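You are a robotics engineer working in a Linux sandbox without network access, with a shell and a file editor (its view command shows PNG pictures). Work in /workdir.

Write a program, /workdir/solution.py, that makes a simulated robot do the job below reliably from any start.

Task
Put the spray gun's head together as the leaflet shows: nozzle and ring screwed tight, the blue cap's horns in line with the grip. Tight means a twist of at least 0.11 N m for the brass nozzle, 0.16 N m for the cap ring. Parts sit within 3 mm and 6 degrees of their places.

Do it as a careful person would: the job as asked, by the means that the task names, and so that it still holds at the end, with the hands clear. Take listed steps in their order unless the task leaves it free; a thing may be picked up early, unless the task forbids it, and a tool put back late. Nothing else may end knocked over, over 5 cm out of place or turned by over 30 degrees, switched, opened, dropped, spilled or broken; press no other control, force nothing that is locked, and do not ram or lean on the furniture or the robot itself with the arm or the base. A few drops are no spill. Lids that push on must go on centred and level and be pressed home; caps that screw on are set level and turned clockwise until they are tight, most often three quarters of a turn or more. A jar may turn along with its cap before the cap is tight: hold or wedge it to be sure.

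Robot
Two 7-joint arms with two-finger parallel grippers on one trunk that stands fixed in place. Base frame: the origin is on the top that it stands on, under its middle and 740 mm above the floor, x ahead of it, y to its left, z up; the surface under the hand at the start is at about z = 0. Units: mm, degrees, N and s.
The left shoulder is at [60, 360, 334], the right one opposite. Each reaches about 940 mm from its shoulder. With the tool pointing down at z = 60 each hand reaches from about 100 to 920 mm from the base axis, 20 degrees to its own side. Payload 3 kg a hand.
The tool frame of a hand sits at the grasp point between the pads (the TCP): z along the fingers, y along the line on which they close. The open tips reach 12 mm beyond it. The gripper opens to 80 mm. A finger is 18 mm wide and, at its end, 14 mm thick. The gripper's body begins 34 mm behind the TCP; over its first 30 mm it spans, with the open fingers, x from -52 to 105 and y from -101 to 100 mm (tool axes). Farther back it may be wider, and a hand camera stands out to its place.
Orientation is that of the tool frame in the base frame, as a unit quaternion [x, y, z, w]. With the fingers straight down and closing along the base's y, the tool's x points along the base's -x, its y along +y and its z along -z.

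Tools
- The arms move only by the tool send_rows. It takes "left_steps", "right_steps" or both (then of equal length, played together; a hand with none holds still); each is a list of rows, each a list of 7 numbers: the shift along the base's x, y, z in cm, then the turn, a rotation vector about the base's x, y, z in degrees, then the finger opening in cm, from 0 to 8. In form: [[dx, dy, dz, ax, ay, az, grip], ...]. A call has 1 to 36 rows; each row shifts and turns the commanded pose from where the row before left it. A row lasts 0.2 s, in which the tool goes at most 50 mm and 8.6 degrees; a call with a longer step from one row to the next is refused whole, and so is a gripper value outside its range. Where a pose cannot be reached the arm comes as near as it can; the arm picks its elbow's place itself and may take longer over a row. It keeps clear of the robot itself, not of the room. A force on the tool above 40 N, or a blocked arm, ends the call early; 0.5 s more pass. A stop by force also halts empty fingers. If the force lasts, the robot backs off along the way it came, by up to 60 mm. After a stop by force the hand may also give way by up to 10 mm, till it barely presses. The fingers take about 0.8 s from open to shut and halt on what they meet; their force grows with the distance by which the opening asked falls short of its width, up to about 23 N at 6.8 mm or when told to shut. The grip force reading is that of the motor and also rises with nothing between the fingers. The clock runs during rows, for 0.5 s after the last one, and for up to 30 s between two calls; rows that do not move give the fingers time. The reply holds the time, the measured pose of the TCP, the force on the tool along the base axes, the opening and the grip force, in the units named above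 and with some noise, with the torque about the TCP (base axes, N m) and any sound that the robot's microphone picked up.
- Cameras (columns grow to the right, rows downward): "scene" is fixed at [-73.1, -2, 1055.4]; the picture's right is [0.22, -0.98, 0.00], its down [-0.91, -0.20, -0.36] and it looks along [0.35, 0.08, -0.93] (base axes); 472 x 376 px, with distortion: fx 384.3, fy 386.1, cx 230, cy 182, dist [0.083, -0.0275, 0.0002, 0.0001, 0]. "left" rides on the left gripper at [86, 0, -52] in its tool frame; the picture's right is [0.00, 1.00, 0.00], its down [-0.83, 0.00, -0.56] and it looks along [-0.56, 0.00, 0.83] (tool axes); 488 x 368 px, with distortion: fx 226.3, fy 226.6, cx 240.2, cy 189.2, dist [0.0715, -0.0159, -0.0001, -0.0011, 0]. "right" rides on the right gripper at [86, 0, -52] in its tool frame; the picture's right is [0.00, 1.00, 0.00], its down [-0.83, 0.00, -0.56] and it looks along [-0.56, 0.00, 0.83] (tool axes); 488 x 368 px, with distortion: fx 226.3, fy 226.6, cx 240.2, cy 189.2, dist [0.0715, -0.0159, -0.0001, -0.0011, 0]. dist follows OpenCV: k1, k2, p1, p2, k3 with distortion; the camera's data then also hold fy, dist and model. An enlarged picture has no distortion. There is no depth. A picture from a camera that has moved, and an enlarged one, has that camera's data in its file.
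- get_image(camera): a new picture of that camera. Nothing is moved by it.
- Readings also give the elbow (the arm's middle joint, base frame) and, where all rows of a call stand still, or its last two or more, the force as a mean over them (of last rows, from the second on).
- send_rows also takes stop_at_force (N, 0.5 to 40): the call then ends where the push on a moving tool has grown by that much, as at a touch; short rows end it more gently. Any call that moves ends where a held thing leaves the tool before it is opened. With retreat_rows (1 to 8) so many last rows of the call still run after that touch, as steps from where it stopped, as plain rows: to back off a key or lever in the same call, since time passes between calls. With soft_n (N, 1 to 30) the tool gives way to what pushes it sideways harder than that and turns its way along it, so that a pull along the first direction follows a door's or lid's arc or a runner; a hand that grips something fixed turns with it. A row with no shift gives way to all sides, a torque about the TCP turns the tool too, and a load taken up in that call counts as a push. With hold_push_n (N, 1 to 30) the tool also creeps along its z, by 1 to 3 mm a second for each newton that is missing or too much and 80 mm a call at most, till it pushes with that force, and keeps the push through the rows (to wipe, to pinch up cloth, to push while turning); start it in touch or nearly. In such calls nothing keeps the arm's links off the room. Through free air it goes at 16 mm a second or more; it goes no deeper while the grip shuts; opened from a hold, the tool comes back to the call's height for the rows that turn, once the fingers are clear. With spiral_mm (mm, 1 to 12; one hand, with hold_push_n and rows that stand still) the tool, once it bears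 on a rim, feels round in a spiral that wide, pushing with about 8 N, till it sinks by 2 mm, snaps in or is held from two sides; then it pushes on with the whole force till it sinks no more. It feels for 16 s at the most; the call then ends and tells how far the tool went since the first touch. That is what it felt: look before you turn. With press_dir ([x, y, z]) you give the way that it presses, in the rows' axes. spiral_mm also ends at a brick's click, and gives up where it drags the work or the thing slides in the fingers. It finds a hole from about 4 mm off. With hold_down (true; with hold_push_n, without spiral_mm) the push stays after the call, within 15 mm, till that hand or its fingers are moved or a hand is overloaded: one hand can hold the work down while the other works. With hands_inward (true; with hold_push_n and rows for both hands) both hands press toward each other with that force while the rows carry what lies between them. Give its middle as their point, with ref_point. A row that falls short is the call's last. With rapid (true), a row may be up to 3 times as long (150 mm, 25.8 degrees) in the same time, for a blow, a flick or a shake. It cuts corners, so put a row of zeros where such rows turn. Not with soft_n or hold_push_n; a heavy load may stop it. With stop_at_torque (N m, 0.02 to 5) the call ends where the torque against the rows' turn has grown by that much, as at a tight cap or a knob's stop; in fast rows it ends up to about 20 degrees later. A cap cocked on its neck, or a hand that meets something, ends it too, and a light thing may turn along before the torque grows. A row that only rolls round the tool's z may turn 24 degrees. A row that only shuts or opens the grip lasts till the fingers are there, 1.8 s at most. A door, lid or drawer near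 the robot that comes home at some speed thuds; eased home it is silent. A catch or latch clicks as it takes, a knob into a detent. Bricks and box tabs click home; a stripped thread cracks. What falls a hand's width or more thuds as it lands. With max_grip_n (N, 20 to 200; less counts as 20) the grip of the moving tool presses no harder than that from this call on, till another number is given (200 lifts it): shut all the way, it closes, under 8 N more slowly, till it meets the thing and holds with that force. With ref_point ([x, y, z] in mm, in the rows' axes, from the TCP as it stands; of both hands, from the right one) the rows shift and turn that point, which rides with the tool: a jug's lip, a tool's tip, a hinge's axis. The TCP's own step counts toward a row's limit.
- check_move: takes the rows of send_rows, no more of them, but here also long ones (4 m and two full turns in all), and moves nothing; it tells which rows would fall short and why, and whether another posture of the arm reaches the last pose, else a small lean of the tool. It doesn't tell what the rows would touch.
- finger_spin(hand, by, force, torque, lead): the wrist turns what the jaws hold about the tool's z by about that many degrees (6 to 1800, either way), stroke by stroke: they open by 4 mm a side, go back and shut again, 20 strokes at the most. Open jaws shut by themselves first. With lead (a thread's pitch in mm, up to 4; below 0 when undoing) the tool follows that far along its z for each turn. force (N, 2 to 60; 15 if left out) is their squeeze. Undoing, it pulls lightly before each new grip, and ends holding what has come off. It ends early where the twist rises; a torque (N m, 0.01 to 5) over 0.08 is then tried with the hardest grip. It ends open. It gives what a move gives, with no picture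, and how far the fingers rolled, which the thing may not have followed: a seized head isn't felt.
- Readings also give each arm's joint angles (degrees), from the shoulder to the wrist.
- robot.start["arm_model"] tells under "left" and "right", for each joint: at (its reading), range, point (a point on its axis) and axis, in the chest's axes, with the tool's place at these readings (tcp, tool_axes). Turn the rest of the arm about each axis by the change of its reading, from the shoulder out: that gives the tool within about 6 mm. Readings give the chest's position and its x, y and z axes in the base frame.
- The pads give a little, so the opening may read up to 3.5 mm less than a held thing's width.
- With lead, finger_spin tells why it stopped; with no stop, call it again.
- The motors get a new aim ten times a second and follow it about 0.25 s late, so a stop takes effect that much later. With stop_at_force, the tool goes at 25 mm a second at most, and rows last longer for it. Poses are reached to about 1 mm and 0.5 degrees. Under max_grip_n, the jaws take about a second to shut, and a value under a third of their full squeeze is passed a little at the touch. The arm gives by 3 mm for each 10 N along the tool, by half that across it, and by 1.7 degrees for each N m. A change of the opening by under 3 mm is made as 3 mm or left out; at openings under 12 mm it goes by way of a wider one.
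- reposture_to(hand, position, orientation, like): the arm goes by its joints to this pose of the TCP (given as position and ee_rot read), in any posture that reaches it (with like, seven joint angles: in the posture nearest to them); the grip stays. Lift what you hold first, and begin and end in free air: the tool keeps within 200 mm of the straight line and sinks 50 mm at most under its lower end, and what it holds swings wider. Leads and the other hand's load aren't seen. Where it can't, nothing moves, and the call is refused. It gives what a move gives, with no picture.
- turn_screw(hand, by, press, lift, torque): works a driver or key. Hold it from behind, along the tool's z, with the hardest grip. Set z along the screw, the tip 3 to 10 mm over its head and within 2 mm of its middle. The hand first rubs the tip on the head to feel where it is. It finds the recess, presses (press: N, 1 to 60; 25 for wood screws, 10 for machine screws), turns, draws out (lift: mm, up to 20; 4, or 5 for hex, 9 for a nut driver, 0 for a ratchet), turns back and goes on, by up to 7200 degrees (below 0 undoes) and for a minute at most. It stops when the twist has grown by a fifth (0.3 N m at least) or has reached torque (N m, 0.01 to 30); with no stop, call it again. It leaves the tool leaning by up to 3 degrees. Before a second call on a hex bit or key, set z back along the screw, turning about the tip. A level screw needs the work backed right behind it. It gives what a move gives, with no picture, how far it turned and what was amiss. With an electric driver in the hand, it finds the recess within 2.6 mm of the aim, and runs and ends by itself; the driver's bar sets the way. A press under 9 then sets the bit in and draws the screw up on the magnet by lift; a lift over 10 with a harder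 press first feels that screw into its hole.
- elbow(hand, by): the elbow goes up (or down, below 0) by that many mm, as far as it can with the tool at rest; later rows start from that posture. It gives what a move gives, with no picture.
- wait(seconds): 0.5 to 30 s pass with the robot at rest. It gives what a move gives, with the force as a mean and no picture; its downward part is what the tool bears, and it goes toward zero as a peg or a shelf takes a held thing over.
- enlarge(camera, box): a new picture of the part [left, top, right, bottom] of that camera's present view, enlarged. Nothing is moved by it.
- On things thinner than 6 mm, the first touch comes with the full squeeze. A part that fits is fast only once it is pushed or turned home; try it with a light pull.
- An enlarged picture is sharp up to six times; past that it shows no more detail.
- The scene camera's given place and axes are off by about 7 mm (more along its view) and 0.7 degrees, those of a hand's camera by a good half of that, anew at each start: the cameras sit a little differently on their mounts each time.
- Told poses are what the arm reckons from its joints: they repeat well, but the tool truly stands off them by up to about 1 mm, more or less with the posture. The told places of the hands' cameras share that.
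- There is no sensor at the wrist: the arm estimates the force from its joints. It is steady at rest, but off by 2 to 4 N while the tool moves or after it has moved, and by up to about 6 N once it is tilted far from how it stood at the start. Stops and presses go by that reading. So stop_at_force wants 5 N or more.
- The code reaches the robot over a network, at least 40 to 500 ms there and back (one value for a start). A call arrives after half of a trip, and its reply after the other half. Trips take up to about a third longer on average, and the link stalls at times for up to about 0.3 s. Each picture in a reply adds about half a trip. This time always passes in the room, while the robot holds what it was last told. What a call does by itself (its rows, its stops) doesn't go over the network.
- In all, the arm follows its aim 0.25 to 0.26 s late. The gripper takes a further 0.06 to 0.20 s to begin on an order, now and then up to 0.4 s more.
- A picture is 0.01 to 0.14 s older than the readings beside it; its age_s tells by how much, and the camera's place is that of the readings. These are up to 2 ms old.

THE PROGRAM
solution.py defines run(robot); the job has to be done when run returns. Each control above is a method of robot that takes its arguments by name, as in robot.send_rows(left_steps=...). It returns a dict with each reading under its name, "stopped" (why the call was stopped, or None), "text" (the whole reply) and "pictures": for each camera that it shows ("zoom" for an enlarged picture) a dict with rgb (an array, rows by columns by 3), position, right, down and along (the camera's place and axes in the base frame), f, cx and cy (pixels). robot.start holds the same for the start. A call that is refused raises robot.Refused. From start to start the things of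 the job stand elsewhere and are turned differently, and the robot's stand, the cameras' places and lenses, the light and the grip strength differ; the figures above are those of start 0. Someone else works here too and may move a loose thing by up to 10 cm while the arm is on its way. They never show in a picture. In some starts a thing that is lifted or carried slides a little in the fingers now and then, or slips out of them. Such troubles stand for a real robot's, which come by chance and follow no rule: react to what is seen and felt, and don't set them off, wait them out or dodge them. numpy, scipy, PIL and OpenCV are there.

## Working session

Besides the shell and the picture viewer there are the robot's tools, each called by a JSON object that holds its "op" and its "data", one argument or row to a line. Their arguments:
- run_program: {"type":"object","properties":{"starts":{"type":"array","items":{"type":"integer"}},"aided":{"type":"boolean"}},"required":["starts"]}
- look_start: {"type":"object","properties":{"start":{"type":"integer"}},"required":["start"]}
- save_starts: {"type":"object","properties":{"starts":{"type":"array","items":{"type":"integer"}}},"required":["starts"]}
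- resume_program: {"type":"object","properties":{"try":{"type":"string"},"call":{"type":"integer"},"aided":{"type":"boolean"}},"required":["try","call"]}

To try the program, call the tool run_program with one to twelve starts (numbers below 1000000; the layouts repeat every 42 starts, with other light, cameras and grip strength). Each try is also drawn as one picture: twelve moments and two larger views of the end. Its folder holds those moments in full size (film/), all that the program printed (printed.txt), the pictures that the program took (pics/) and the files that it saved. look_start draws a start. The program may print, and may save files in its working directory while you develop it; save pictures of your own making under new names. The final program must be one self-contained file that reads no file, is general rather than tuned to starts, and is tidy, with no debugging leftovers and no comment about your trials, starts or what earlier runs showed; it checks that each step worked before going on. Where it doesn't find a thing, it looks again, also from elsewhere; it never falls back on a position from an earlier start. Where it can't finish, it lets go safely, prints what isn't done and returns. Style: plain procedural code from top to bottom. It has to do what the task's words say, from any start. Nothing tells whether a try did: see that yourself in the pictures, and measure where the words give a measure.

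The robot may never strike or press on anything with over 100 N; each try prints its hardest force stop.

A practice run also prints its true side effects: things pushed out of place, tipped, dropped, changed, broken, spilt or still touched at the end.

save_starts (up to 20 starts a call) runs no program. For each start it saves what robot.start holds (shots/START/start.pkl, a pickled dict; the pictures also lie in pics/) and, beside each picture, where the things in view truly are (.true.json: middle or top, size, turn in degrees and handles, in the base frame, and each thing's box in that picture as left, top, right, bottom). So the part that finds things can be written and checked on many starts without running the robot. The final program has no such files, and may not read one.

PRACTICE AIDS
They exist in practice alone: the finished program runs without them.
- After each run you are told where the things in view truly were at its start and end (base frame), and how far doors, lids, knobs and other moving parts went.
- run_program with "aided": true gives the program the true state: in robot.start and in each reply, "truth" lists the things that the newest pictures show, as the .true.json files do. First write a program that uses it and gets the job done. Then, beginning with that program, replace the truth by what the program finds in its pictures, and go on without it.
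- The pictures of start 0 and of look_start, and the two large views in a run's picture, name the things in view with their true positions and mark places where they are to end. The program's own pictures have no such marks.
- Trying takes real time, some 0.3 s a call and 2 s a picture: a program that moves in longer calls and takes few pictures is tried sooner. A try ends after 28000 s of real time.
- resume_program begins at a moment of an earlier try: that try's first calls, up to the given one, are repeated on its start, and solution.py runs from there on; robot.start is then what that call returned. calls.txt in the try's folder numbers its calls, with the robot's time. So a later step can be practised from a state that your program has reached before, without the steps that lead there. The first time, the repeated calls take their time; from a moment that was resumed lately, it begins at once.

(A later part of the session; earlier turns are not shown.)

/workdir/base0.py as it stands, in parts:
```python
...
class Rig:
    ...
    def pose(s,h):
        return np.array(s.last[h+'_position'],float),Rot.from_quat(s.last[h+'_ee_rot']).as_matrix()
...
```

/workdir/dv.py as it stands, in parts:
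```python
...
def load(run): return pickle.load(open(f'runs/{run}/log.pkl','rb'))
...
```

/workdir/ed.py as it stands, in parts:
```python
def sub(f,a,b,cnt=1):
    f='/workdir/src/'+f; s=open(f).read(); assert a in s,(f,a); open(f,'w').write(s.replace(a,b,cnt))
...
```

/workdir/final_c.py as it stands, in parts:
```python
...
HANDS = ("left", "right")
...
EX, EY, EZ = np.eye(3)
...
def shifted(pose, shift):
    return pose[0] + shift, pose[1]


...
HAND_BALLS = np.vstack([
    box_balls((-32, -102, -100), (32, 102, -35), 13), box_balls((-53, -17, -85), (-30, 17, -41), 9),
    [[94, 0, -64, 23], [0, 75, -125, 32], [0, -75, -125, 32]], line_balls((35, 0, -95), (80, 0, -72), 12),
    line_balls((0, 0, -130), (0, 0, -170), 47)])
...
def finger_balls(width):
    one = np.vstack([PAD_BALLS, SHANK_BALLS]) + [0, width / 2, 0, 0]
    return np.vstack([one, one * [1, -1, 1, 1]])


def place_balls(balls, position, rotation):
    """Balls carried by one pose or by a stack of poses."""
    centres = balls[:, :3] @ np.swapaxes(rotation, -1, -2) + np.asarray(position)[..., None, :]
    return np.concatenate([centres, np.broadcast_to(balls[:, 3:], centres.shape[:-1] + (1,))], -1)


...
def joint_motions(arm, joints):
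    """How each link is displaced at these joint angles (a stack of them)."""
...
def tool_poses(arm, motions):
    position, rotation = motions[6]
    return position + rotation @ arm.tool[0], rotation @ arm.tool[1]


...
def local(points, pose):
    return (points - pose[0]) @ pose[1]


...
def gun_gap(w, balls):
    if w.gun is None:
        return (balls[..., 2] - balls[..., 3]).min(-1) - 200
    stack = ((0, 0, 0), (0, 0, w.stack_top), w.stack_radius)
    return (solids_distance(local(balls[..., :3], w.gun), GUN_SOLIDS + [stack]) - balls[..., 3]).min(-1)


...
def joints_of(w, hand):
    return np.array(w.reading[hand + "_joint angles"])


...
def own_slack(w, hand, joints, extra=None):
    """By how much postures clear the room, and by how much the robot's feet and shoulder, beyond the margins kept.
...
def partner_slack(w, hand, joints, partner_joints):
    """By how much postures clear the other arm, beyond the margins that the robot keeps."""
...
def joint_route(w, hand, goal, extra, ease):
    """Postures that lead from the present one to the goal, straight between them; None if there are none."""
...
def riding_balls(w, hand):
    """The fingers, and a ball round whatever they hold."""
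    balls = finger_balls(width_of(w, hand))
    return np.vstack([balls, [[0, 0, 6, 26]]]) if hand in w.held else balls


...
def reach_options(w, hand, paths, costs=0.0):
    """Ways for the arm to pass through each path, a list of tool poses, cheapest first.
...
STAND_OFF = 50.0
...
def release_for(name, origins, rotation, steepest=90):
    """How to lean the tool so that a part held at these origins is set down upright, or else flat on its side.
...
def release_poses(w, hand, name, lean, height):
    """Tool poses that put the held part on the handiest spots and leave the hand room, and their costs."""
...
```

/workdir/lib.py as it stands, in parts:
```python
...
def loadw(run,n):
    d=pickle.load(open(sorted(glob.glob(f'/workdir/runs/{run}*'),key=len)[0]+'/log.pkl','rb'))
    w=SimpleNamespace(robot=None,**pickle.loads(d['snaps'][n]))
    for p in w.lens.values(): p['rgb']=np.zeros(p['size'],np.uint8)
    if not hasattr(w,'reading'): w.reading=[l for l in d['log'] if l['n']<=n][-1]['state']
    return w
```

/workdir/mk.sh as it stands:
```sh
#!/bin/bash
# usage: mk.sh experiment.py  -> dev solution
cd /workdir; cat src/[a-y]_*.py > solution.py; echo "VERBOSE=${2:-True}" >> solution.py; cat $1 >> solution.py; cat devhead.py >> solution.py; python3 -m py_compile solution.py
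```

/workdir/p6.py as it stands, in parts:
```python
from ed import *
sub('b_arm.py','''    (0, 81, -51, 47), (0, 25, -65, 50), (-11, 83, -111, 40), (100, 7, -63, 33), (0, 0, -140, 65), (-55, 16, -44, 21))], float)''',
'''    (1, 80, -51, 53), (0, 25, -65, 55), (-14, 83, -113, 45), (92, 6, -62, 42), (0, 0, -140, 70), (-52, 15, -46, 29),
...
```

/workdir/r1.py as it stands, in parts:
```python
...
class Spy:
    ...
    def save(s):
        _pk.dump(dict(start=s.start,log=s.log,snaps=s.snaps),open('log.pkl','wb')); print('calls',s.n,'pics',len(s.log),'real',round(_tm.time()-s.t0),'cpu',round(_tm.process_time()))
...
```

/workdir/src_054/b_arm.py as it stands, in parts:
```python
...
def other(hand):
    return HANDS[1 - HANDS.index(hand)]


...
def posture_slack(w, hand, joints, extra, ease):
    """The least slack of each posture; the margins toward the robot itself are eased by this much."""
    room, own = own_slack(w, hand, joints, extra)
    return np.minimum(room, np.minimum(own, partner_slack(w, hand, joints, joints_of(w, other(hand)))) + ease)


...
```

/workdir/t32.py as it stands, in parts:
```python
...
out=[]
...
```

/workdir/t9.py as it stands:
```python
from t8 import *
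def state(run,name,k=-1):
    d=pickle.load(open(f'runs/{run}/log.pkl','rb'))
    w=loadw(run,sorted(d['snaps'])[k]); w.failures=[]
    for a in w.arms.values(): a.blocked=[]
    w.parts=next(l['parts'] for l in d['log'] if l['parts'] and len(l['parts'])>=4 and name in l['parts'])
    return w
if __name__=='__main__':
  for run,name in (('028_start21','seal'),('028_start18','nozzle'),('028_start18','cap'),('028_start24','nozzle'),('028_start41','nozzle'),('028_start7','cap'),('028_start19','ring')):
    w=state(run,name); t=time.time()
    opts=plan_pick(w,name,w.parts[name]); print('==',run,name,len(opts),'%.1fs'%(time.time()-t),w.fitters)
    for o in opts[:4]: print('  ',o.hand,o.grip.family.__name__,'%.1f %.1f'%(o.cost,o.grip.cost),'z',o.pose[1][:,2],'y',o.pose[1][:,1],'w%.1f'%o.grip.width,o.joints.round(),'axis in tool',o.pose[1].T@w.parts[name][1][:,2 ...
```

```bash
cd /workdir && cat > solution.py <<'E'
import pickle
def run(robot):
    s=robot.start
    print(s["stopped"]); print([(s[h+"_position"],s[h+"_ee_rot"],s[h+"_joint angles"],s[h+"_elbow"],s[h+"_contact_force"]) for h in ("left","right")])
    for h in ("scene","right"):
        robot.get_image(camera=h)
E
sed -n '/^def partner_slack/,/^# ------.*shapes/p' final_c.py; sed -n '/^def riding_balls/,/^def close_view/p' final_c.py | head -130
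```

```text
def partner_slack(w, hand, joints, partner_joints):
    """By how much postures clear the other arm, beyond the margins that the robot keeps."""
    balls = [np.concatenate([link_balls(arm, motions), place_balls(HAND_BALLS[::3], *tool_poses(arm, motions))], 1)
             for arm, stack in ((w.arms[hand], joints), (w.arms[other(hand)], partner_joints[None]))
             for motions in [joint_motions(arm, stack)]]
    balls[1][0, :len(w.arms[hand].links[1]), 3] += 15
    return balls_gap(balls[0], balls[1][0]) - 45


def posture_slack(w, hand, joints, extra, ease):
    """The least slack of each posture; the margins toward the robot itself are eased by this much."""
    room, own = own_slack(w, hand, joints, extra)
    return np.minimum(room, np.minimum(own, partner_slack(w, hand, joints, joints_of(w, other(hand)))) + ease)


def limit_margin(arm, joints):
    return np.minimum(joints - arm.range[:, 0], arm.range[:, 1] - joints)


REST_POSTURES = np.array([[-40.0, -45, 0, 140, 0, 85, -40], [-100, -20, 0, 135, 0, 65, -40], [-5, -40, 0, 125, 0, 95, -40]])


def postures(w, hand, poses):
    """Several tries at joint angles for each pose: joints, the pose's index, a cost."""
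    arm = w.arms[hand]
    inward = -np.sign(arm.foot[1])
    seeds, owners = [], []
    for index, (position, rotation) in enumerate(poses):
        wrist = position - 207 * rotation[:, 2] - arm.foot
        heading = inward * np.degrees(np.arctan2(wrist[1], wrist[0]))
        for swivel, roll in itertools.product((-55, 0, 55), (-130, 30)):
            seeds.append([heading - swivel, 10 if np.hypot(*wrist[:2]) > 450 else -20, swivel, 125, 0, 60, roll])
            owners.append(index)
    owners = np.array(owners)
    positions, rotations = np.array([p[0] for p in poses]), np.array([p[1] for p in poses])
    joints, reached = solve_joints(arm, positions[owners], rotations[owners], seeds)
    reached &= joints[:, 3] > 48
    joints, owners = joints[reached], owners[reached]
    tight = np.clip(1 - limit_margin(arm, joints) / 30, 0, 1) ** 2
    straight = np.clip(1 - joints[:, 5] / 25, 0, 2) + np.clip((72 - joints[:, 3]) / 20, 0, 2) ** 2
    return joints, owners, 10 * tight.sum(1) + 8 * straight + np.abs(joints[:, [2, 4]]).sum(1) / 60


def way_is_free(w, hand, a, b, extra, ease):
    """Whether the straight way between two postures keeps the margins; it is tried in long steps first."""
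    for step in (25, 2.5):
        count = int(np.abs(b - a).max() / step) + 2
        slack = posture_slack(w, hand, np.linspace(a, b, count), extra, ease)
        # An end that lies inside the margins may be left, as long as the way only gets freer from there.
        way = np.abs(b - a).max() * np.linspace(0, 1, count)
        if np.any(slack < np.minimum(0, np.minimum(slack[0] - 2 + 0.3 * way, slack[-1] - 2 + 0.3 * way[::-1]))):
            return False
    return True


def drop_risk(w, hand, joints):
    """What it costs to carry a part high or far off the board, from where it might fall out of reach."""
    places = tool_poses(w.arms[hand], joint_motions(w.arms[hand], joints))[0]
    return np.maximum(places[:, 2] - 110, 0) / 60 + np.maximum(beside_board(w, places) - 50, 0) / 50


def joint_route(w, hand, goal, extra, ease):
    """Postures that lead from the present one to the goal, straight between them; None if there are none."""
    arm, start = w.arms[hand], joints_of(w, hand)
    if way_is_free(w, hand, start, goal, extra, ease):
        return [goal]
    nodes, line = [start, goal], np.linspace(start, goal, 5)
    position, rotation = tool_poses(arm, joint_motions(arm, line))
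    detours = [(0, 0, height) for height in (0, 130, 180, 260, 340, 420)] + [(x, y, 0) for x, y in grid([-70, 70], [-70, 70])]
    for *aside, height in detours:
        raised = np.c_[position[:, :2] + aside, np.maximum(position[:, 2] + 40, height)]
        joints, reached = solve_joints(arm, raised, rotation, line, 15)
        nodes += list(joints[reached])
    for folded in ([-55, 0, 148, 0, 85], [-20, 0, 115, 0, 85]):
        ends = [np.r_[end[0] + 0.7 * end[2], folded, end[6]] for end in (start, goal)]
        nodes += list(np.linspace(*ends, 6))
    spread = np.random.default_rng(0).normal(size=(80, 7)) * [25, 15, 20, 15, 20, 20, 20]
    scattered = np.vstack([np.linspace(*ends, 40), np.linspace(start, goal, 40)]) + spread
    nodes = np.vstack([nodes, np.clip(scattered, *(arm.range.T + [[8], [-8]]))])
    nodes = nodes[np.r_[True, True, posture_slack(w, hand, nodes[2:], extra, ease) > 0]]
    risk = 20 * drop_risk(w, hand, nodes) if hand in w.held else np.zeros(len(nodes))
    length = np.linalg.norm((nodes[:, None] - nodes) * [1, 1, 1, 1, 0.5, 0.5, 0.2], axis=2) + 15 + risk + risk[:, None]
    checked = set()
    for _ in range(800):
        total, before = dijkstra(np.where(np.isfinite(length), length, 0), indices=1, return_predecessors=True)
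        if not np.isfinite(total[0]):
            break
        route = [0]
        while route[-1] != 1:
            route.append(before[route[-1]])
        for leg in zip(route, route[1:]):
            if leg not in checked and not way_is_free(w, hand, nodes[leg[0]], nodes[leg[1]], extra, ease):
                length[leg] = length[leg[::-1]] = np.inf
                break
            checked.add(leg)
        else:
            return list(nodes[route[1:]])
    return None


# ---------------------------------------------------------------- shapes and their edges in a picture
def riding_balls(w, hand):
    """The fingers, and a ball round whatever they hold."""
    balls = finger_balls(width_of(w, hand))
    return np.vstack([balls, [[0, 0, 6, 26]]]) if hand in w.held else balls


def reposture(w, hand, joints):
    """Go straight to a posture by the joints; tells whether the arm set out."""
    arm = w.arms[hand]
    position, rotation = tool_poses(arm, joint_motions(arm, joints[None]))
    try:
        act(w, "reposture_to", hand=hand, position=position[0].tolist(),
            orientation=Rotation.from_matrix(rotation[0]).as_quat().tolist(), like=joints.tolist())
    except w.robot.Refused:
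        return False
    reached = tool_pose(w, hand)[0]
    w.aim[hand] = position[0] if np.linalg.norm(position[0] - reached) < 1.5 else reached
    return True


def travel(w, hand, goal):
    """Take the arm to a posture by a free route; tells whether it arrived. It backs off whatever it meets."""
    extra = riding_balls(w, hand)
    route = joint_route(w, hand, goal, extra, 0) or joint_route(w, hand, goal, extra, 25)
    for posture in route or ():
        pieces = int(np.max(np.abs(posture - joints_of(w, hand)) / [50, 50, 50, 50, 70, 70, 170])) + 1
        for joints in np.linspace(joints_of(w, hand), posture, pieces + 1)[1:]:
            before = joints_of(w, hand)
            if not reposture(w, hand, joints):
                return False
            if not got_through(w, hand):
                w.arms[hand].blocked.append(joints_of(w, hand) + 8 * unit(joints - before))
                reposture(w, hand, before)
                return False
    return route is not None


def crowding(slack, least):
    """What it costs to come near the robot itself, which the arm refuses to do below the least slack."""
    return np.where(slack > least, 4 * np.maximum(1 - slack / 20, 0) ** 2, np.inf)


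def free_rests(w, hand):
    return own_slack(w, hand, REST_POSTURES)[0] > 0


def rest_for(w, hand, joints):
    """For each stack of postures, the other arm's resting posture that leaves it most room, and a cost."""
    flat, present = joints.reshape(-1, 7), joints_of(w, other(hand))
    slack = np.array([partner_slack(w, hand, flat, rest).reshape(joints.shape[:-1]).min(-1) for rest in REST_POSTURES])
    cost = np.where(free_rests(w, other(hand)), [0, 0.6, 0.3], np.inf) + (np.abs(REST_POSTURES - present).max(1) > 12)
    cost = cost[:, None] + crowding(slack, -48)
    return cost.argmin(0), cost.min(0)


def lift_hand(w, hand, height):
    """Lift the hand straight up, as far as that touches nothing."""
    position, rotation = tool_pose(w, hand)
    rises = np.linspace(0, height, 11)
    balls = place_balls(np.vstack([HAND_BALLS, riding_balls(w, hand)]), position + np.outer(rises, EZ), rotation)
    gap = np.minimum(gun_gap(w, balls), room_gap(w, balls))
    free = np.cumprod(gap > min(gap[0] - 1, 4)) > 0
    slide(w, hand, EZ * rises[free][-1], rest=1, stop_at_force=20)


def park(w, hand, rest=0):
    """Take the arm to a resting posture, the given one if it can; tells whether it got to one."""
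    order = [rest, rest, rest - 1, rest - 2]
    for goal in REST_POSTURES[order][free_rests(w, hand)[order]]:
        if np.abs(joints_of(w, hand) - goal).max() < 12 or travel(w, hand, goal):
            return True
        lift_hand(w, hand, 50)
    return False


def reach_options(w, hand, paths, costs=0.0):
    """Ways for the arm to pass through each path, a list of tool poses, cheapest first.

    An option holds the path's index and last pose, the joints at its first pose and the other arm's resting posture.
    """
    arm = w.arms[hand]
    joints, owners, cost = postures(w, hand, [path[-1] for path in paths])
    stack, good = [joints], np.ones(len(joints), bool)
    for k in range(len(paths[0]) - 2, -1, -1) if len(joints) else ():
        joints, reached = solve_joints(arm, np.array([paths[i][k][0] for i in owners]),
                                       np.array([paths[i][k][1] for i in owners]), joints, 8, 0.0)
        good &= reached & (np.abs(joints - stack[-1]).max(1) < 60)
        stack.append(joints)
    stack, owners, cost = np.stack(stack[::-1], 1)[good], owners[good], cost[good]
    if not len(stack):
        return []
    room, own = (slack.reshape(stack.shape[:2]).min(1) for slack in own_slack(w, hand, stack.reshape(-1, 7)))
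    rest, rest_cost = rest_for(w, hand, stack)
    costs = costs + np.array([failure_cost(w, hand, path[-1]) for path in paths])
    risk = crowding(own, -7) + np.where(room > -9, 2 * np.clip(1 - room / 20, 0, 1) + np.minimum(room / 2, 0) ** 2, np.inf)
    cost = cost + rest_cost + costs[owners] + risk + travel_cost(stack[:, 0], joints_of(w, hand))
    return [SimpleNamespace(hand=hand, index=owners[k], pose=paths[owners[k]][-1], joints=stack[k, 0], rest=rest[k], cost=cost[k])
            for k in np.argsort(cost) if np.isfinite(cost[k])]


def failure_cost(w, hand, pose):
    """Poses like those that did not work out before are tried last."""
    return 10 * sum(old_hand == hand and np.linalg.norm(old[0] - pose[0]) < 25 and np.linalg.norm(rotvec(old[1] @ pose[1].T)) < 28
                    for old_hand, old in w.failures)


def take_option(w, options, tries=5):
    """Travel to the cheapest of the options that can be got to, and return it."""
    for _ in range(tries):
        if not options:
            break
        option = min(options, key=lambda option: option.cost)
        park(w, other(option.hand), option.rest)
        if hasattr(option, "grip") and abs(w.grip[option.hand] - option.grip.opening) > 3:
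            set_grip(w, option.hand, option.grip.opening)
        if travel(w, option.hand, option.joints):
            return option
        w.failures.append((option.hand, option.pose))
        lift_hand(w, option.hand, 30)
        options = [rest for rest in options if rest.hand != option.hand or np.abs(rest.joints - option.joints).max() > 25]
        for rest in options:
            if rest.hand == option.hand:
                rest.cost += 2 + 3 * (np.abs(rest.joints - option.joints)[:5].max() < 20)
    return None


def free_options(w, hand, poses, costs=0.0):
    """Options for reaching those of the poses that lie well in free air."""
    balls = np.vstack([HAND_BALLS, riding_balls(w, hand)])
    placed = place_balls(balls, np.array([p[0] for p in poses]), np.array([p[1] for p in poses]))
```

{"op": "resume_program", "data": {
  "try": "054_start231",
  "call": 38
}}

```text
start 231: the program ran to its end; ended at 80 s after 2 calls; force stops 1, the hardest at 40 N; side effects: gun seal is still touched; gun is still touched; picture: runs/059_start231/film.png
truly, at the start (base frame, mm): nozzle seal middle [209.0, 330.0, 10.0], turned -164.0 degrees; air baffle middle [286.0, 393.0, 14.0], turned 7.0 degrees; air cap middle [196.0, -100.0, 18.0], turned -84.0 degrees; brass nozzle middle [199.0, -32.0, 9.0], turned 127.0 degrees; cap ring middle [379.0, -15.0, 20.0], turned -143.0 degrees; spray gun leaflet middle [595.0, 161.0, 133.0], turned -86.0 degrees; spray gun middle [310.0, 163.0, 93.0], turned -90.0 degrees; spray gun work board middle [330.0, 150.0, 5.0], turned -90.0 degrees
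truly, at the end (base frame, mm): nozzle seal middle [238.0, 244.0, 89.0], turned -135.0 degrees; air baffle middle [286.0, 393.0, 14.0], turned 7.0 degrees; air cap middle [196.0, -100.0, 18.0], turned -84.0 degrees; brass nozzle middle [199.0, -32.0, 9.0], turned 127.0 degrees; cap ring middle [379.0, -15.0, 20.0], turned -143.0 degrees; spray gun middle [310.0, 163.0, 93.0], turned -90.0 degrees; spray gun work board middle [330.0, 150.0, 5.0], turned -90.0 degrees; spray gun leaflet middle [595.0, 161.0, 133.0], turned -86.0 degrees
stopped (right hand): the force on the tool passed its limit at 40 N (the readings are from after the stop); the commanded pose is now the measured one
[([382.4, 388.2, 537.9], [0.301, 0.954, 0.0, -0.001], [-3.9, -39.9, -0.7, 124.9, -0.5, 95.1, -39.4], [-79.0, 351.0, 629.2], [0.4, -0.4, -2.0]), ([235.0, 234.2, 96.2], [0.826, 0.554, -0.094, -0.046], [60.4, 34.1, 11.9, 106.9, 5.6, 45.3, -181.3], [166.0, -139.9, 550.1], [-0.2, -0.6, 0.9])]
```

```bash
cd /workdir && cp final_c.py solution.py; python3 - <<'E'
import glob
from PIL import Image
M=Image.new('RGB',(1400,600))
M.paste(Image.open(sorted(glob.glob('runs/059_*/pics/*_scene.png'))[-1]).resize((700,558)),(0,0))
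M.paste(Image.open(sorted(glob.glob('runs/059_*/film/*.png'))[-1]).resize((700,558)),(700,0))
M.save('v.png')
E
```

```text
(no output)
```

View /workdir/v.png

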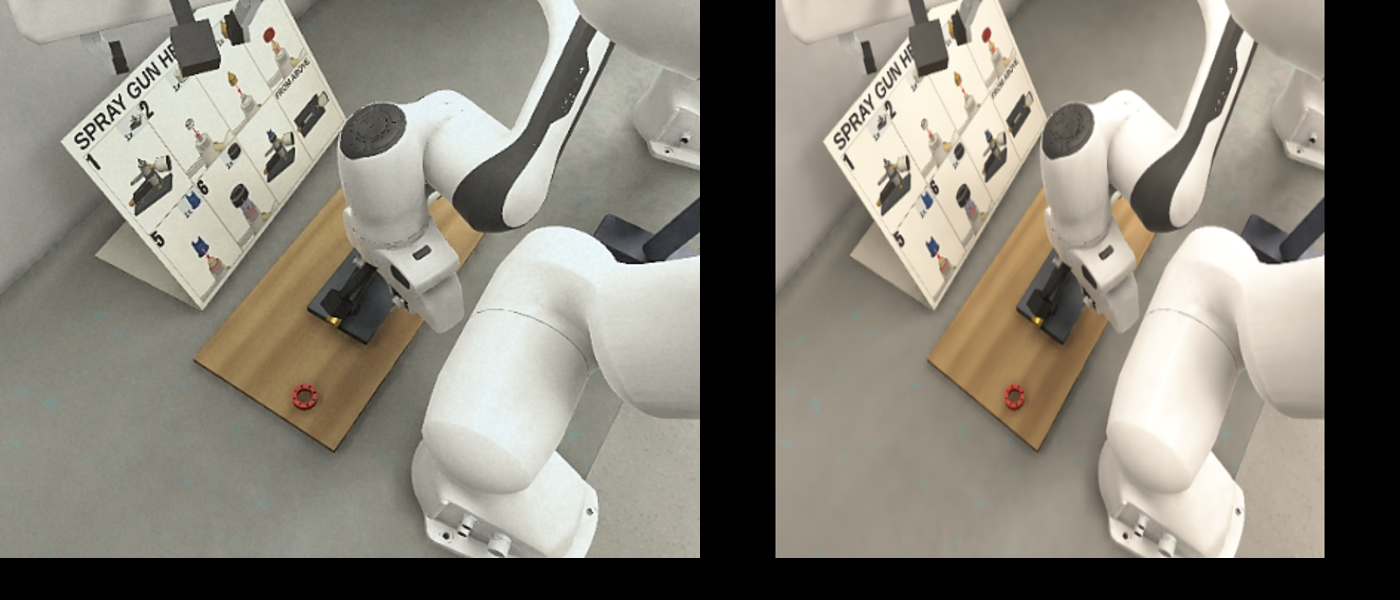

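```bash
cd /workdir && cat > t56.py <<'E'
from lib import *
w=SimpleNamespace(gun=(np.array([310,145,149.]),np.eye(3)),stack_top=27,stack_radius=6)
p=np.array([235.0,234.2,96.2]); R=Rotation.from_quat([0.826,0.554,-0.094,-0.046]).as_matrix()
B=place_balls(HAND_BALLS,p,R)
g=np.array([gun_gap(w,b[None]) for b in B]); k=g.argsort()[:4]
print(g[k],HAND_BALLS[k],local(B[k,:3],w.gun),R,sep='\n')
E
python3 t56.py; cat > solution.py <<'E'
def run(robot):
    s=robot.start
    print(s["stopped"], s["right_position"],s["right_ee_rot"],s["right_joint angles"])
E
ls runs/054_start231/; sed -n 31,44p runs/054_start231/calls.txt
```

```text
[-6.9  -6.86 -5.25 -4.87]
[[-19.    89.   -48.    13.  ]
 [ 19.    66.75 -48.    13.  ]
 [  0.    89.   -48.    13.  ]
 [  0.    66.75 -48.    13.  ]]
[[  8.57  39.   -19.9 ]
 [  2.41  82.6  -19.86]
 [ 15.57  56.55 -21.88]
 [ -4.6   65.05 -17.87]]
[[ 0.37  0.91 -0.21]
 [ 0.92 -0.38 -0.03]
 [-0.1  -0.18 -0.98]]
calls.txt
film
film.png
pics
printed.txt
solution.py
31 64.6 s send_rows
32 68.8 s send_rows
33 71.8 s send_rows
34 73.5 s reposture_to
35 75.5 s reposture_to
36 77.2 s reposture_to
37 79.4 s reposture_to
38 80.9 s reposture_to
39 82.0 s wait
40 83.4 s reposture_to
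41 85.4 s send_rows
42 87.1 s reposture_to
43 88.5 s reposture_to
44 88.6 s enlarge
```

{"op": "resume_program", "data": {
  "try": "054_start231",
  "call": 37
}}

```text
start 231: the program ran to its end; ended at 79 s after 0 calls; force stops 0; side effects: gun seal is still touched; picture: runs/060_start231/film.png
truly, at the start (base frame, mm): nozzle seal middle [209.0, 330.0, 10.0], turned -164.0 degrees; air baffle middle [286.0, 393.0, 14.0], turned 7.0 degrees; air cap middle [196.0, -100.0, 18.0], turned -84.0 degrees; brass nozzle middle [199.0, -32.0, 9.0], turned 127.0 degrees; cap ring middle [379.0, -15.0, 20.0], turned -143.0 degrees; spray gun leaflet middle [595.0, 161.0, 133.0], turned -86.0 degrees; spray gun middle [310.0, 163.0, 93.0], turned -90.0 degrees; spray gun work board middle [330.0, 150.0, 5.0], turned -90.0 degrees
truly, at the end (base frame, mm): nozzle seal middle [356.0, 329.0, 150.0], turned 158.0 degrees; air baffle middle [286.0, 393.0, 14.0], turned 7.0 degrees; air cap middle [196.0, -100.0, 18.0], turned -84.0 degrees; brass nozzle middle [199.0, -32.0, 9.0], turned 127.0 degrees; cap ring middle [379.0, -15.0, 20.0], turned -143.0 degrees; spray gun middle [310.0, 163.0, 93.0], turned -90.0 degrees; spray gun work board middle [330.0, 150.0, 5.0], turned -90.0 degrees; spray gun leaflet middle [595.0, 161.0, 133.0], turned -86.0 degrees
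None [348.8, 319.7, 153.1] [0.908, 0.367, 0.032, -0.201] [52.0, 39.1, 15.7, 96.7, 11.2, 27.5, -170.5]
```

```bash
cd /workdir && cp final_c.py solution.py
```

```text
(no output)
```

```bash
cd /workdir && cat > t57.py <<'E'
from t9 import *
w=state('034_start21','ring',0); w.stack_top,w.stack_radius=27,6
print(w.gun[0])
a=np.array([52.0,39.1,15.7,96.7,11.2,27.5,-170.5]); b=np.array([60.4,34.1,11.9,106.9,5.6,45.3,-181.3]); L=np.array([-3.9,-39.9,-0.7,124.9,-0.5,95.1,-39.4])
t=np.arange(0,1.9,0.15); J=a+t[:,None]*(b-a)
extra=np.vstack([finger_balls(17),[[0,0,6,26]]])
room,own=own_slack(w,'right',J,extra); P=tool_poses(w.arms['right'],joint_motions(w.arms['right'],J))[0]
print(np.c_[t,P,room,own,partner_slack(w,'right',J,L)].round(1))
E
python3 t57.py
```

```text
[310.52 144.65 149.  ]
[[  0.  348.3 319.8 153.5  39.9 105.4  34.2]
 [  0.2 328.9 310.4 143.   23.   92.9  23.3]
 [  0.3 310.3 299.6 133.2   9.8  74.9  13.2]
 [  0.4 292.4 287.6 123.9  -1.4  58.2   4.1]
 [  0.6 275.4 274.5 115.4 -11.5  40.   -4.1]
 [  0.8 259.3 260.3 107.7 -10.1  25.2 -11.2]
 [  0.9 244.1 245.2 100.7 -16.2  14.8 -17. ]
 [  1.  229.8 229.2  94.5 -23.8   9.8 -21.4]
 [  1.2 216.4 212.4  89.2 -31.5  10.5 -24.4]
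 [  1.3 203.9 195.   84.7 -28.3  16.6 -25.9]
 [  1.5 192.4 177.   81.2 -21.4  27.3 -25.9]
 [  1.6 181.8 158.5  78.5 -17.7  40.8 -24.4]
 [  1.8 172.2 139.7  76.8 -11.2  38.6 -21.6]]
```

```bash
cd /workdir && cat e0.py devhead.py | head -90; ./mk.sh e0.py False
```

```text
import pickle as _pk, time as _tm, traceback as _tb
np.set_printoptions(suppress=True,linewidth=220,precision=1)
class Spy:
    """logs calls and pictures"""
    def __init__(s,robot,verbose=True):
        s._r=robot; s.h="right"; s.start=robot.start; s.Refused=robot.Refused; s.log=[]; s.n=0; s.last=robot.start; s.tag=''; s.verbose=verbose; s.w=None; s.t0=_tm.time(); s.truth=None; s.snaps={}
    def __getattr__(s,name):
        f=getattr(s._r,name)
        def call(**kw):
            try: r=f(**kw)
            except s.Refused as e:
                print(f'  [{s.n}] REFUSED',name,str(e)[:300]); raise
            s.n+=1
            if r.get('truth'): s.truth={t['name']:t for t in r['truth']}
            if r.get('pictures'):
                for c,p in r['pictures'].items():
                    w=s.w
                    s.log.append(dict(n=s.n,tag=s.tag,camera=kw.get('camera'),pic=p,state={k:v for k,v in s.last.items() if k not in('pictures','text','truth')},truth=r.get('truth'),
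                        mount=w and dict(w.mount),told_mount=w and dict(w.told_mount),gun=w and w.gun,board=w and w.board,leaflet=w and w.leaflet,parts=w and dict(w.parts),seated=w and dict(w.seated),held=w and dict(w.held),stack=w and (w.stack_top,w.stack_radius),by=_tb.extract_stack()[-4].name))
            elif 't' in r:
                s.last=r
                h=kw.get('hand') or ('left' if 'left_steps' in kw else 'right' if 'right_steps' in kw else getattr(s,'h','right')); s.h=h
                ex=[l for l in r['text'].split('\n') if not l.startswith(('t:','left_','right_','chest','left joints','right joints','head pan'))]
                if s.verbose or ex or r['stopped']:
                    o={k:v for k,v in kw.items() if k not in('left_steps','right_steps','hand','position','orientation','like')}
                    dq=f" dq{np.abs(np.array(r[h+'_joint angles'])-kw['like']).max():.0f}" if 'like' in kw else ''
                    print(f"  [{s.n}] {r['t']} {name[:6]} {h[0]} {o or ''} p{r[h+'_position']} F{r[h+'_contact_force']} T{r[h+'_wrist_torque']} w{r[h+'_width']}/{r[h+'_finger_force']} q{np.round(r[h+'_joint angles']).astype(int).tolist()}{dq}",r['stopped'] or '',ex or '')
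            return r
        return call
    def snap(s,w):
        d={k:v for k,v in vars(w).items() if k not in('robot','reading','lens')}; d['reading']={k:v for k,v in w.reading.items() if k not in('pictures','truth','arm_model')}
        d['lens']={c:{**{k:v for k,v in p.items() if k!='rgb'},'size':p['rgb'].shape} for c,p in w.lens.items()}
        s.snaps[s.n]=_pk.dumps(d); print('SNAP',s.n,s.last['t'])
    def restore(s,blob,n):
        import base64,zlib
        w=SimpleNamespace(robot=s,**_pk.loads(zlib.decompress(base64.b64decode(blob)))); s.w=w; s.n=n
        for p in w.lens.values(): p['rgb']=np.zeros(p['size'],np.uint8)
        act(w,'wait',seconds=.5)
        return w
    def save(s):
        _pk.dump(dict(start=s.start,log=s.log,snaps=s.snaps),open('log.pkl','wb')); print('calls',s.n,'pics',len(s.log),'real',round(_tm.time()-s.t0),'cpu',round(_tm.process_time()))
    def tr(s,*names):
        for n,t in (s.truth or {}).items():
            if any(k in n for k in names): print('     TRUTH',n,t['centre'],'yaw',t['yaw'],'tilt',t['tilt'],t['foot_top_z'])
def run(robot):
    import sys
    spy=Spy(robot,True); out=sys.stdout
    if not VERBOSE: sys.stdout=open('dbg.txt','w',buffering=1)
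    try: job(spy)
    except Exception:
        _tb.print_exc(file=sys.stdout); print(_tb.format_exc().split('\n')[-2][:200],file=out)
    finally: spy.save(); sys.stdout=out
```

{"op": "run_program", "data": {
  "starts": [231],
  "aided": true
}}

```text
start 231: the program ran to its end; ended at 726 s after 278 calls; force stops 0; side effects: none; picture: runs/061_start231/film.png
truly, at the start (base frame, mm): nozzle seal middle [209.0, 330.0, 10.0], turned -164.0 degrees; air baffle middle [286.0, 393.0, 14.0], turned 7.0 degrees; air cap middle [196.0, -100.0, 18.0], turned -84.0 degrees; brass nozzle middle [199.0, -32.0, 9.0], turned 127.0 degrees; cap ring middle [379.0, -15.0, 20.0], turned -143.0 degrees; spray gun leaflet middle [595.0, 161.0, 133.0], turned -86.0 degrees; spray gun middle [310.0, 163.0, 93.0], turned -90.0 degrees; spray gun work board middle [330.0, 150.0, 5.0], turned -90.0 degrees
truly, at the end (base frame, mm): nozzle seal middle [309.0, 148.0, 153.0], turned -132.0 degrees; air baffle middle [309.0, 147.0, 154.0], turned -153.0 degrees; air cap middle [309.0, 147.0, 176.0], turned -92.0 degrees; brass nozzle middle [309.0, 147.0, 170.0], turned -62.0 degrees; cap ring middle [309.0, 147.0, 154.0], turned -119.0 degrees
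```

```bash
cd /workdir && cp final_c.py solution.py; grep -n "" runs/061_start231/dbg.txt | sed -n 22,62p | cut -c1-330
```

```text
22:  [29] 53.9 send_r r  p[220.5, 342.8, 81.9] F[-2.7, -1.2, -2.0] T[0.12, -0.22, 0.06] w17.2/35.3 q[54, 71, 40, 52, -22, 84, -106]  
23:   held seal [10.3 -0.  11.3] | [11.2 -0.1 10.8] ax[-52.4   0.1] y-2 0.78 | [12.1 -0.2 10.3] ax[-53.7  -0.1] y-1 0.89
24:SNAP 30 53.9
25:  [31] 60.2 repost r  p[416.9, 252.5, 123.3] F[-3.0, -1.1, -1.5] T[0.04, -0.31, 0.15] w17.2/36.2 q[48, 66, 26, 47, -22, 94, -152] dq1  
26:  [32] 62.1 repost r  p[444.5, 120.7, 135.3] F[-1.1, -0.3, -1.6] T[0.02, -0.07, 0.03] w17.2/36.4 q[33, 42, 25, 87, -20, 80, -168] dq1  
27:  [33] 64.1 repost r  p[405.0, -89.3, 120.5] F[-2.3, -2.2, -1.8] T[0.2, -0.23, 0.15] w17.2/35.8 q[20, 19, 22, 128, -17, 65, -186] dq1  
28:  [34] 65.1 repost r  p[404.7, -88.4, 80.1] F[-2.5, -2.3, -1.9] T[0.15, -0.24, 0.18] w17.2/36.2 q[23, 24, 18, 127, -19, 61, -184] dq1  
29:   held seal [12.1 -0.2 10.3] | [12.  -0.2 10.4] ax[-53.7  -0.1] y-1 0.86 | [11.7 -0.2 10.6] ax[-53.8  -0.1] y-1 0.86
30:  [36] 68.1 send_r r {'stop_at_force': 7} p[404.6, -88.4, 30.2] F[-2.6, -1.7, -1.6] T[0.18, -0.13, 0.24] w17.2/35.9 q[24, 31, 17, 126, -22, 56, -182]  
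31:DOWN seal [407.  -83.8  15.2] 39.768422074898204
32:  [37] 69.2 send_r r  p[404.7, -88.4, 30.1] F[-2.5, -2.0, -2.1] T[0.21, -0.18, 0.31] w32.4/0.1 q[24, 31, 17, 125, -22, 56, -182]  
33:  [38] 70.3 wait r {'seconds': 0.5} p[404.7, -88.4, 30.1] F[-2.5, -1.9, -2.1] T[0.21, -0.18, 0.3] w32.4/0.0 q[24, 31, 17, 125, -22, 56, -182]  
34:  [39] 71.7 send_r r  p[404.7, -88.0, 80.7] F[-2.2, -1.4, -1.6] T[0.08, -0.25, 0.2] w32.4/0.0 q[22, 24, 19, 127, -19, 61, -184]  
35:   recognise seal [407.2 -77.6  14.3] 1 [89. 34. 86.]
36:   board [ 0.9 -2.7] [0.7]
37:  [41] 75.2 repost r  p[412.9, -95.5, 106.7] F[-1.6, -1.5, -2.5] T[0.03, -0.1, 0.15] w32.4/0.0 q[10, 18, 29, 132, -22, 57, -146] dq0  
38:  [42] 79.0 repost r  p[407.0, -77.7, 71.8] F[-0.3, -2.1, -0.9] T[0.27, -0.09, 0.07] w32.4/0.0 q[-19, 26, 51, 143, -48, 28, -17] dq1  
39:   recognise seal [407.4 -79.2  15.2] 1 [78. 62. 99.]
40:   board [0.3 0. ] [0.4]
41:   CHECK {'stopped': None, 'text': 'every row is in reach', 'every row is in reach': '', 'pictures': {}}
42:GRIP seal right True seating_grips [407.4 -79.2  23.2] [-0.  0. -1.] [-1. -0.  0.] [ 0.   0.  12.5] 0.7
43:  [45] 81.1 send_r r  p[407.3, -78.8, 73.0] F[-1.2, -1.9, -0.7] T[0.24, -0.04, 0.0] w32.4/0.0 q[-20, 26, 51, 144, -48, 28, -17]  
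44:  [46] 83.7 send_r r {'stop_at_force': 12} p[407.4, -79.4, 23.5] F[-1.7, -2.0, 0.0] T[0.24, -0.25, 0.04] w32.4/0.0 q[-10, 33, 40, 140, -59, 24, -10]  
45:  [47] 84.9 send_r r  p[407.2, -79.5, 23.3] F[-1.6, -1.9, 0.0] T[0.26, -0.24, 0.02] w17.6/36.2 q[-10, 33, 40, 140, -59, 24, -10]  
46:  [48] 86.6 send_r r  p[407.3, -79.5, 88.0] F[-1.1, -1.3, -1.8] T[0.22, -0.11, -0.03] w17.6/36.5 q[-22, 24, 55, 145, -43, 28, -21]  
47:   held seal [-0.3 -0.  12.6] | [ 0.3 -0.2 13.8] ax[ 0.2 -0.3] y-121 0.72 | [ 0.1 -0.2 13.9] ax[ 0.3 -0.4] y-121 0.73
48:  [50] 88.6 repost r  p[477.7, -110.7, 135.5] F[-0.1, -2.2, -1.6] T[0.23, 0.01, 0.05] w17.6/36.3 q[-14, 14, 44, 138, -24, 37, -37] dq1  
49:  [51] 90.5 repost r  p[423.5, 20.0, 170.6] F[-2.3, -1.8, 0.0] T[0.34, -0.28, -0.02] w17.6/36.3 q[22, 12, 25, 130, -13, 42, -27] dq1  
50:  [52] 92.3 repost r  p[310.2, 147.0, 228.5] F[-0.4, -1.3, 0.5] T[0.33, 0.03, -0.03] w17.6/36.2 q[58, 10, 6, 122, -2, 48, -16] dq2  
51:   held seal [-0.3 -0.  12.6] | [ 0.4 -0.2 13.9] ax[-0.3 -0.3] y-121 0.55 | [ 0.  -0.2 14.2] ax[ 0.3 -0.5] y-121 0.60
52:   head [309.6 145.9 149.1] [-0.9 -1.3  0.1] 0.77
53:  [54] 94.2 send_r r  p[308.7, 146.0, 194.0] F[-2.2, -0.9, 0.2] T[0.11, -0.11, 0.15] w17.6/35.9 q[58, 13, 6, 123, -3, 44, -14]  
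54:   held seal [ 0.  -0.2 14.2] | [ 0.1 -0.2 14.1] ax[ 0.4 -0.5] y-121 0.67 | [ 0.1 -0.2 14.1] ax[ 0.3 -0.5] y-121 0.67
55:   head [309.1 145.6 148.8] [-0.4 -0.3 -0.4] 0.79
56:  [56] 95.6 send_r r  p[309.0, 146.0, 194.2] F[-2.2, -0.9, 0.2] T[0.11, -0.13, 0.15] w17.6/36.1 q[58, 13, 6, 123, -3, 44, -14]  
57:  [57] 97.7 send_r r {'stop_at_force': 6} p[309.2, 145.8, 177.3] F[-3.6, -1.0, -0.9] T[0.16, -0.42, 0.04] w17.6/36.0 q[57, 15, 7, 124, -3, 42, -15] stopped in row 7 (right hand): the force on the tool changed by as much as was asked; the commanded pose now lies on the row's line, as far along as the tool got ["stopped in row 
58:  [58] 98.8 wait r {'seconds': 0.5} p[309.2, 145.8, 177.5] F[-3.6, -1.0, -0.9] T[0.15, -0.42, 0.04] w17.6/36.0 q[57, 15, 7, 124, -3, 42, -15]  
59:LEVEL seal [ 0.3  0.1 14.6]
60:  [59] 103.3 send_r r {'hold_push_n': 5, 'spiral_mm': 2} p[309.2, 144.8, 163.5] F[-2.3, -2.1, 0.0] T[0.22, -0.18, 0.09] w17.6/35.9 q[57, 16, 7, 124, -3, 39, -15] stopped in row 4 (right hand): it sank and bears again, or is held from two sides; the commanded pose is now the measured one ['the right tool went since the first t
61:  [60] 104.4 wait r {'seconds': 0.5} p[309.2, 144.8, 163.5] F[-2.3, -1.9, -0.3] T[0.21, -0.19, 0.1] w17.6/35.5 q[57, 16, 7, 124, -3, 39, -15]  
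62:LEVEL seal [ 0.3 -0.8  0.6]
```

```bash
cd /workdir && grep -n "def loadw" -A8 t8.py | head -14; cat > t58.py <<'E'
from t9 import *
import sys
def gaps(w,hand,route,extra):
    J=np.vstack([np.linspace(a,b,40) for a,b in zip([joints_of(w,hand)]+route,route)])
    tool=tool_poses(w.arms[hand],joint_motions(w.arms[hand],J))
    body=place_balls(np.vstack([HAND_BALLS,extra]),*tool)
    return [round(float(f(w,body).min())) for f in (gun_gap,ground_gap,room_gap)]
w=loadw('061_start231',30); hand='right'; name='seal'
extra=np.vstack([finger_balls(17),[[0,0,6,26]]])
lean,tilt,height,_=release_for(name,*w.held[hand],48)
poses,costs=release_poses(w,hand,name,lean,height)
opts=reach_options(w,hand,[[shifted(p,EZ*STAND_OFF),p] for p in poses],costs)
print(len(opts)); t=time.time()
for o in opts[::max(len(opts)//22,1)]:
    if time.time()-t>500: break
    for ease in (0,25):
        r=joint_route(w,hand,o.joints,extra,ease)
        if r: break
    room,own=own_slack(w,hand,o.joints[None],extra)
    print(o.pose[0].round(),'cost %.0f'%o.cost,'end room %.0f own %.0f partner %.0f'%(room[0],own[0],partner_slack(w,hand,o.joints[None],joints_of(w,'left'))[0]),'ease',ease,(len(r),gaps(w,hand,r,extra)) if r else None,flush=True)
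E
python3 t58.py
```

```text
238
[130.  31.  21.] cost 11 end room -5 own 115 partner 38 ease 0 (3, [21, 40, 34])
[279. -55.  30.] cost 12 end room -5 own 158 partner 246 ease 0 (3, [22, 40, 128])
[279. -55.  30.] cost 13 end room -5 own 155 partner 246 ease 0 (3, [21, 40, 79])
[ 404. -205.   21.] cost 13 end room -5 own 201 partner 408 ease 0 (2, [21, 40, 19])
[156.  91.  21.] cost 13 end room -5 own 34 partner -38 ease 0 (3, [-14, 40, 61])
[ 504. -178.   21.] cost 14 end room -5 own 316 partner 399 ease 0 (4, [18, 40, 18])
[ 504. -178.   21.] cost 14 end room -5 own 316 partner 377 ease 0 (2, [-7, 40, 28])
[ 504. -175.   21.] cost 14 end room -5 own 257 partner 429 ease 0 (3, [13, 40, 15])
[405. -84.  30.] cost 14 end room -5 own 198 partner 308 ease 0 (2, [7, 40, 19])
[ 455. -174.   21.] cost 15 end room -5 own 228 partner 385 ease 0 (2, [24, 40, 11])
[ 455. -174.   21.] cost 15 end room -5 own 164 partner 436 ease 0 (2, [-5, 39, 10])
[ 507. -174.   21.] cost 16 end room -5 own 204 partner 322 ease 0 (3, [16, 40, 22])
[ 405. -204.   21.] cost 17 end room -5 own 132 partner 425 ease 0 (2, [11, 40, 75])
[ 482. -114.   21.] cost 17 end room -5 own 197 partner 296 ease 0 (3, [17, 40, 14])
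[ 530. -114.   21.] cost 18 end room -5 own 306 partner 350 ease 0 (3, [21, 40, 11])
[ 357. -174.   21.] cost 19 end room -5 own 58 partner 357 ease 0 (2, [21, 40, 55])
[408. -87.  30.] cost 21 end room -5 own 136 partner 194 ease 0 (3, [11, 40, 16])
[ 481. -114.   21.] cost 23 end room -5 own 171 partner 392 ease 0 (2, [3, 40, 21])
[406. -84.  30.] cost 26 end room -5 own 117 partner 319 ease 0 (2, [0, 40, 35])
[ 507. -174.   21.] cost 30 end room -5 own 146 partner 417 ease 0 (2, [6, 40, 25])
[406. -84.  30.] cost 34 end room -5 own 114 partner 331 ease 0 (2, [11, 40, 53])
[ 507. -174.   21.] cost 36 end room -5 own 153 partner 402 ease 0 (2, [12, 40, 37])
[ 509. -176.   21.] cost 38 end room -5 own 174 partner 308 ease 0 (3, [24, 40, 17])
[ 457. -174.   21.] cost 42 end room -5 own 105 partner 375 ease 0 (2, [12, 40, 49])
```

```bash
cd /workdir && python3 - <<'E'
from ed import sub
sub('b_arm.py','''    """The least slack of each posture; the margins toward the robot itself are eased by this much."""''','''    """For each posture, its slack toward the room and that toward the robot itself, the latter eased by this much."""''')
sub('b_arm.py','''    return np.minimum(room, np.minimum(own, partner_slack(w, hand, joints, joints_of(w, other(hand)))) + ease)''','''    return np.c_[room, np.minimum(own, partner_slack(w, hand, joints, joints_of(w, other(hand)))) + ease]''')
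sub('b_arm.py','''        # An end that lies inside the margins may be left, as long as the way only gets freer from there.
        way = np.abs(b - a).max() * np.linspace(0, 1, count)
''','''        # An end that lies inside a margin may be left, as long as the way only gets freer of that margin from there.
        way = np.abs(b - a).max() * np.linspace(0, 1, count)[:, None]
''')
sub('b_arm.py','''posture_slack(w, hand, nodes[2:], extra, ease) > 0]]''','''posture_slack(w, hand, nodes[2:], extra, ease).min(1) > 0]]''')
E
grep -n "posture_slack" src/*.py; python3 t58.py | cut -c1-120
cat > t59.py <<'E'
# old against new route planning between the logged postures of whole runs
from t9 import *
import sys,lib,re
new=lib.posture_slack
old=lambda *a:new(*a).min(1,keepdims=True)
def gaps(w,hand,route,extra):
    J=np.vstack([np.linspace(a,b,40) for a,b in zip([joints_of(w,hand)]+route,route)])
    tool=tool_poses(w.arms[hand],joint_motions(w.arms[hand],J))
    body=place_balls(np.vstack([HAND_BALLS,extra]),*tool)
    return [round(float(f(w,body).min())) for f in (gun_gap,ground_gap,room_gap)]
T=time.time()
for d in sorted(glob.glob('runs/061_*')+glob.glob('runs/046_*')+glob.glob('runs/044_*')+glob.glob('runs/034_*'),reverse=True)[int(sys.argv[1])::2]:
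    r=d.split('/')[-1]; D=pickle.load(open(d+'/log.pkl','rb')); snaps=sorted(D['snaps'])
    L=[l for l in D['log'] if l['gun'] and l['stack']]
    for a,b in zip(L,L[1:]):
        if time.time()-T>520: sys.exit()
        for hand in HANDS:
            ja,jb=(np.array(x['state'][hand+'_joint angles']) for x in (a,b))
            if np.abs(ja-jb).max()<15 or min(a['state'][hand+'_position'][2],b['state'][hand+'_position'][2])<45: continue
            w=loadw(r,max([s for s in snaps if s<=a['n']],default=snaps[0]))
            w.reading={**b['state'],hand+'_joint angles':ja}; w.stack_top,w.stack_radius=a['stack']; w.held=b['held']; w.gun=a['gun']
            extra=riding_balls(w,hand); out=[]
            for f in (old,new):
                lib.posture_slack=f
                for ease in (0,25):
                    route=joint_route(w,hand,jb,extra,ease)
                    if route: break
                out.append((ease,len(route),*gaps(w,hand,route,extra)) if route else None)
            print((r,a['n'],hand,*out),flush=True)
E
```

```text
src/b_arm.py:252:def posture_slack(w, hand, joints, extra, ease):
src/b_arm.py:290:        slack = posture_slack(w, hand, np.linspace(a, b, count), extra, ease)
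src/b_arm.py:322:    nodes = nodes[np.r_[True, True, posture_slack(w, hand, nodes[2:], extra, ease).min(1) > 0]]
238
[130.  31.  21.] cost 11 end room -5 own 115 partner 38 ease 0 (3, [21, 40, 34])
[279. -55.  30.] cost 12 end room -5 own 158 partner 246 ease 0 (3, [22, 40, 128])
[279. -55.  30.] cost 13 end room -5 own 155 partner 246 ease 0 (3, [21, 40, 79])
[ 404. -205.   21.] cost 13 end room -5 own 201 partner 408 ease 0 (2, [21, 40, 19])
[156.  91.  21.] cost 13 end room -5 own 34 partner -38 ease 0 (4, [17, 40, 61])
[ 504. -178.   21.] cost 14 end room -5 own 316 partner 399 ease 0 (4, [18, 40, 18])
[ 504. -178.   21.] cost 14 end room -5 own 316 partner 377 ease 0 (5, [19, 40, 19])
[ 504. -175.   21.] cost 14 end room -5 own 257 partner 429 ease 0 (3, [13, 40, 15])
[405. -84.  30.] cost 14 end room -5 own 198 partner 308 ease 0 (3, [24, 40, 41])
[ 455. -174.   21.] cost 15 end room -5 own 228 partner 385 ease 0 (2, [24, 40, 11])
[ 455. -174.   21.] cost 15 end room -5 own 164 partner 436 ease 0 (4, [14, 40, 25])
[ 507. -174.   21.] cost 16 end room -5 own 204 partner 322 ease 0 (3, [16, 40, 22])
[ 405. -204.   21.] cost 17 end room -5 own 132 partner 425 ease 0 (2, [14, 40, 52])
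[ 482. -114.   21.] cost 17 end room -5 own 197 partner 296 ease 0 (3, [17, 40, 14])
[ 530. -114.   21.] cost 18 end room -5 own 306 partner 350 ease 0 (3, [21, 40, 11])
[ 357. -174.   21.] cost 19 end room -5 own 58 partner 357 ease 0 (2, [21, 40, 55])
[408. -87.  30.] cost 21 end room -5 own 136 partner 194 ease 0 (3, [16, 40, 35])
[ 481. -114.   21.] cost 23 end room -5 own 171 partner 392 ease 0 (3, [21, 40, 21])
[406. -84.  30.] cost 26 end room -5 own 117 partner 319 ease 0 (2, [16, 40, 70])
[ 507. -174.   21.] cost 30 end room -5 own 146 partner 417 ease 0 (3, [19, 40, 21])
[406. -84.  30.] cost 34 end room -5 own 114 partner 331 ease 0 (2, [11, 40, 53])
[ 507. -174.   21.] cost 36 end room -5 own 153 partner 402 ease 0 (2, [12, 40, 37])
[ 509. -176.   21.] cost 38 end room -5 own 174 partner 308 ease 0 (3, [24, 40, 17])
[ 457. -174.   21.] cost 42 end room -5 own 105 partner 375 ease 0 (2, [12, 40, 49])
```

```bash
cd /workdir && (OMP_NUM_THREADS=1 timeout 570 python3 t59.py 0 > a.txt 2>&1 & OMP_NUM_THREADS=1 timeout 570 python3 t59.py 1 > b.txt 2>&1; wait); cat > t60.py <<'E'
import numpy as np
R=[]
for l in open('a.txt').readlines()+open('b.txt').readlines():
    try: R.append(eval(l))
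    except Exception: print(l.rstrip()[:150])
print(len(R),'moves in',len({r[0] for r in R}),'runs')
for k,n in ((3,'old'),(4,'new')):
    G=np.array([r[k] for r in R if r[k]])
    print(n,'none',sum(r[k] is None for r in R),'eased',(G[:,0]>0).sum(),'legs %.2f'%G[:,1].mean(),'min gun/ground/room',G[:,2:].min(0),'under 5:',(G[:,2:]<5).sum(0))
for r in R:
    if (r[4] is None and r[3]) or (r[4] and min(r[4][2:])<3): print(r)
E
python3 t60.py | head -40
```

```text
661 moves in 29 runs
old none 7 eased 8 legs 1.71 min gun/ground/room [-19  26 -39] under 5: [7 0 2]
new none 14 eased 8 legs 1.71 min gun/ground/room [-10  26   7] under 5: [2 0 0]
('061_start231', 95, 'right', (0, 1, -19, 57, 67), None)
('046_start128', 40, 'right', (0, 2, 7, 109, -39), None)
('044_start168', 105, 'left', (0, 2, 9, 170, 102), None)
('034_start27', 213, 'right', (0, 2, 6, 146, 9), None)
('046_start21', 117, 'right', (0, 1, -18, 51, 81), None)
('034_start9', 40, 'right', (0, 2, 10, 166, 98), None)
('034_start26', 41, 'right', (0, 2, 6, 63, 25), None)
('034_start23', 148, 'right', (0, 2, -10, 153, 201), (0, 2, -10, 153, 201))
```

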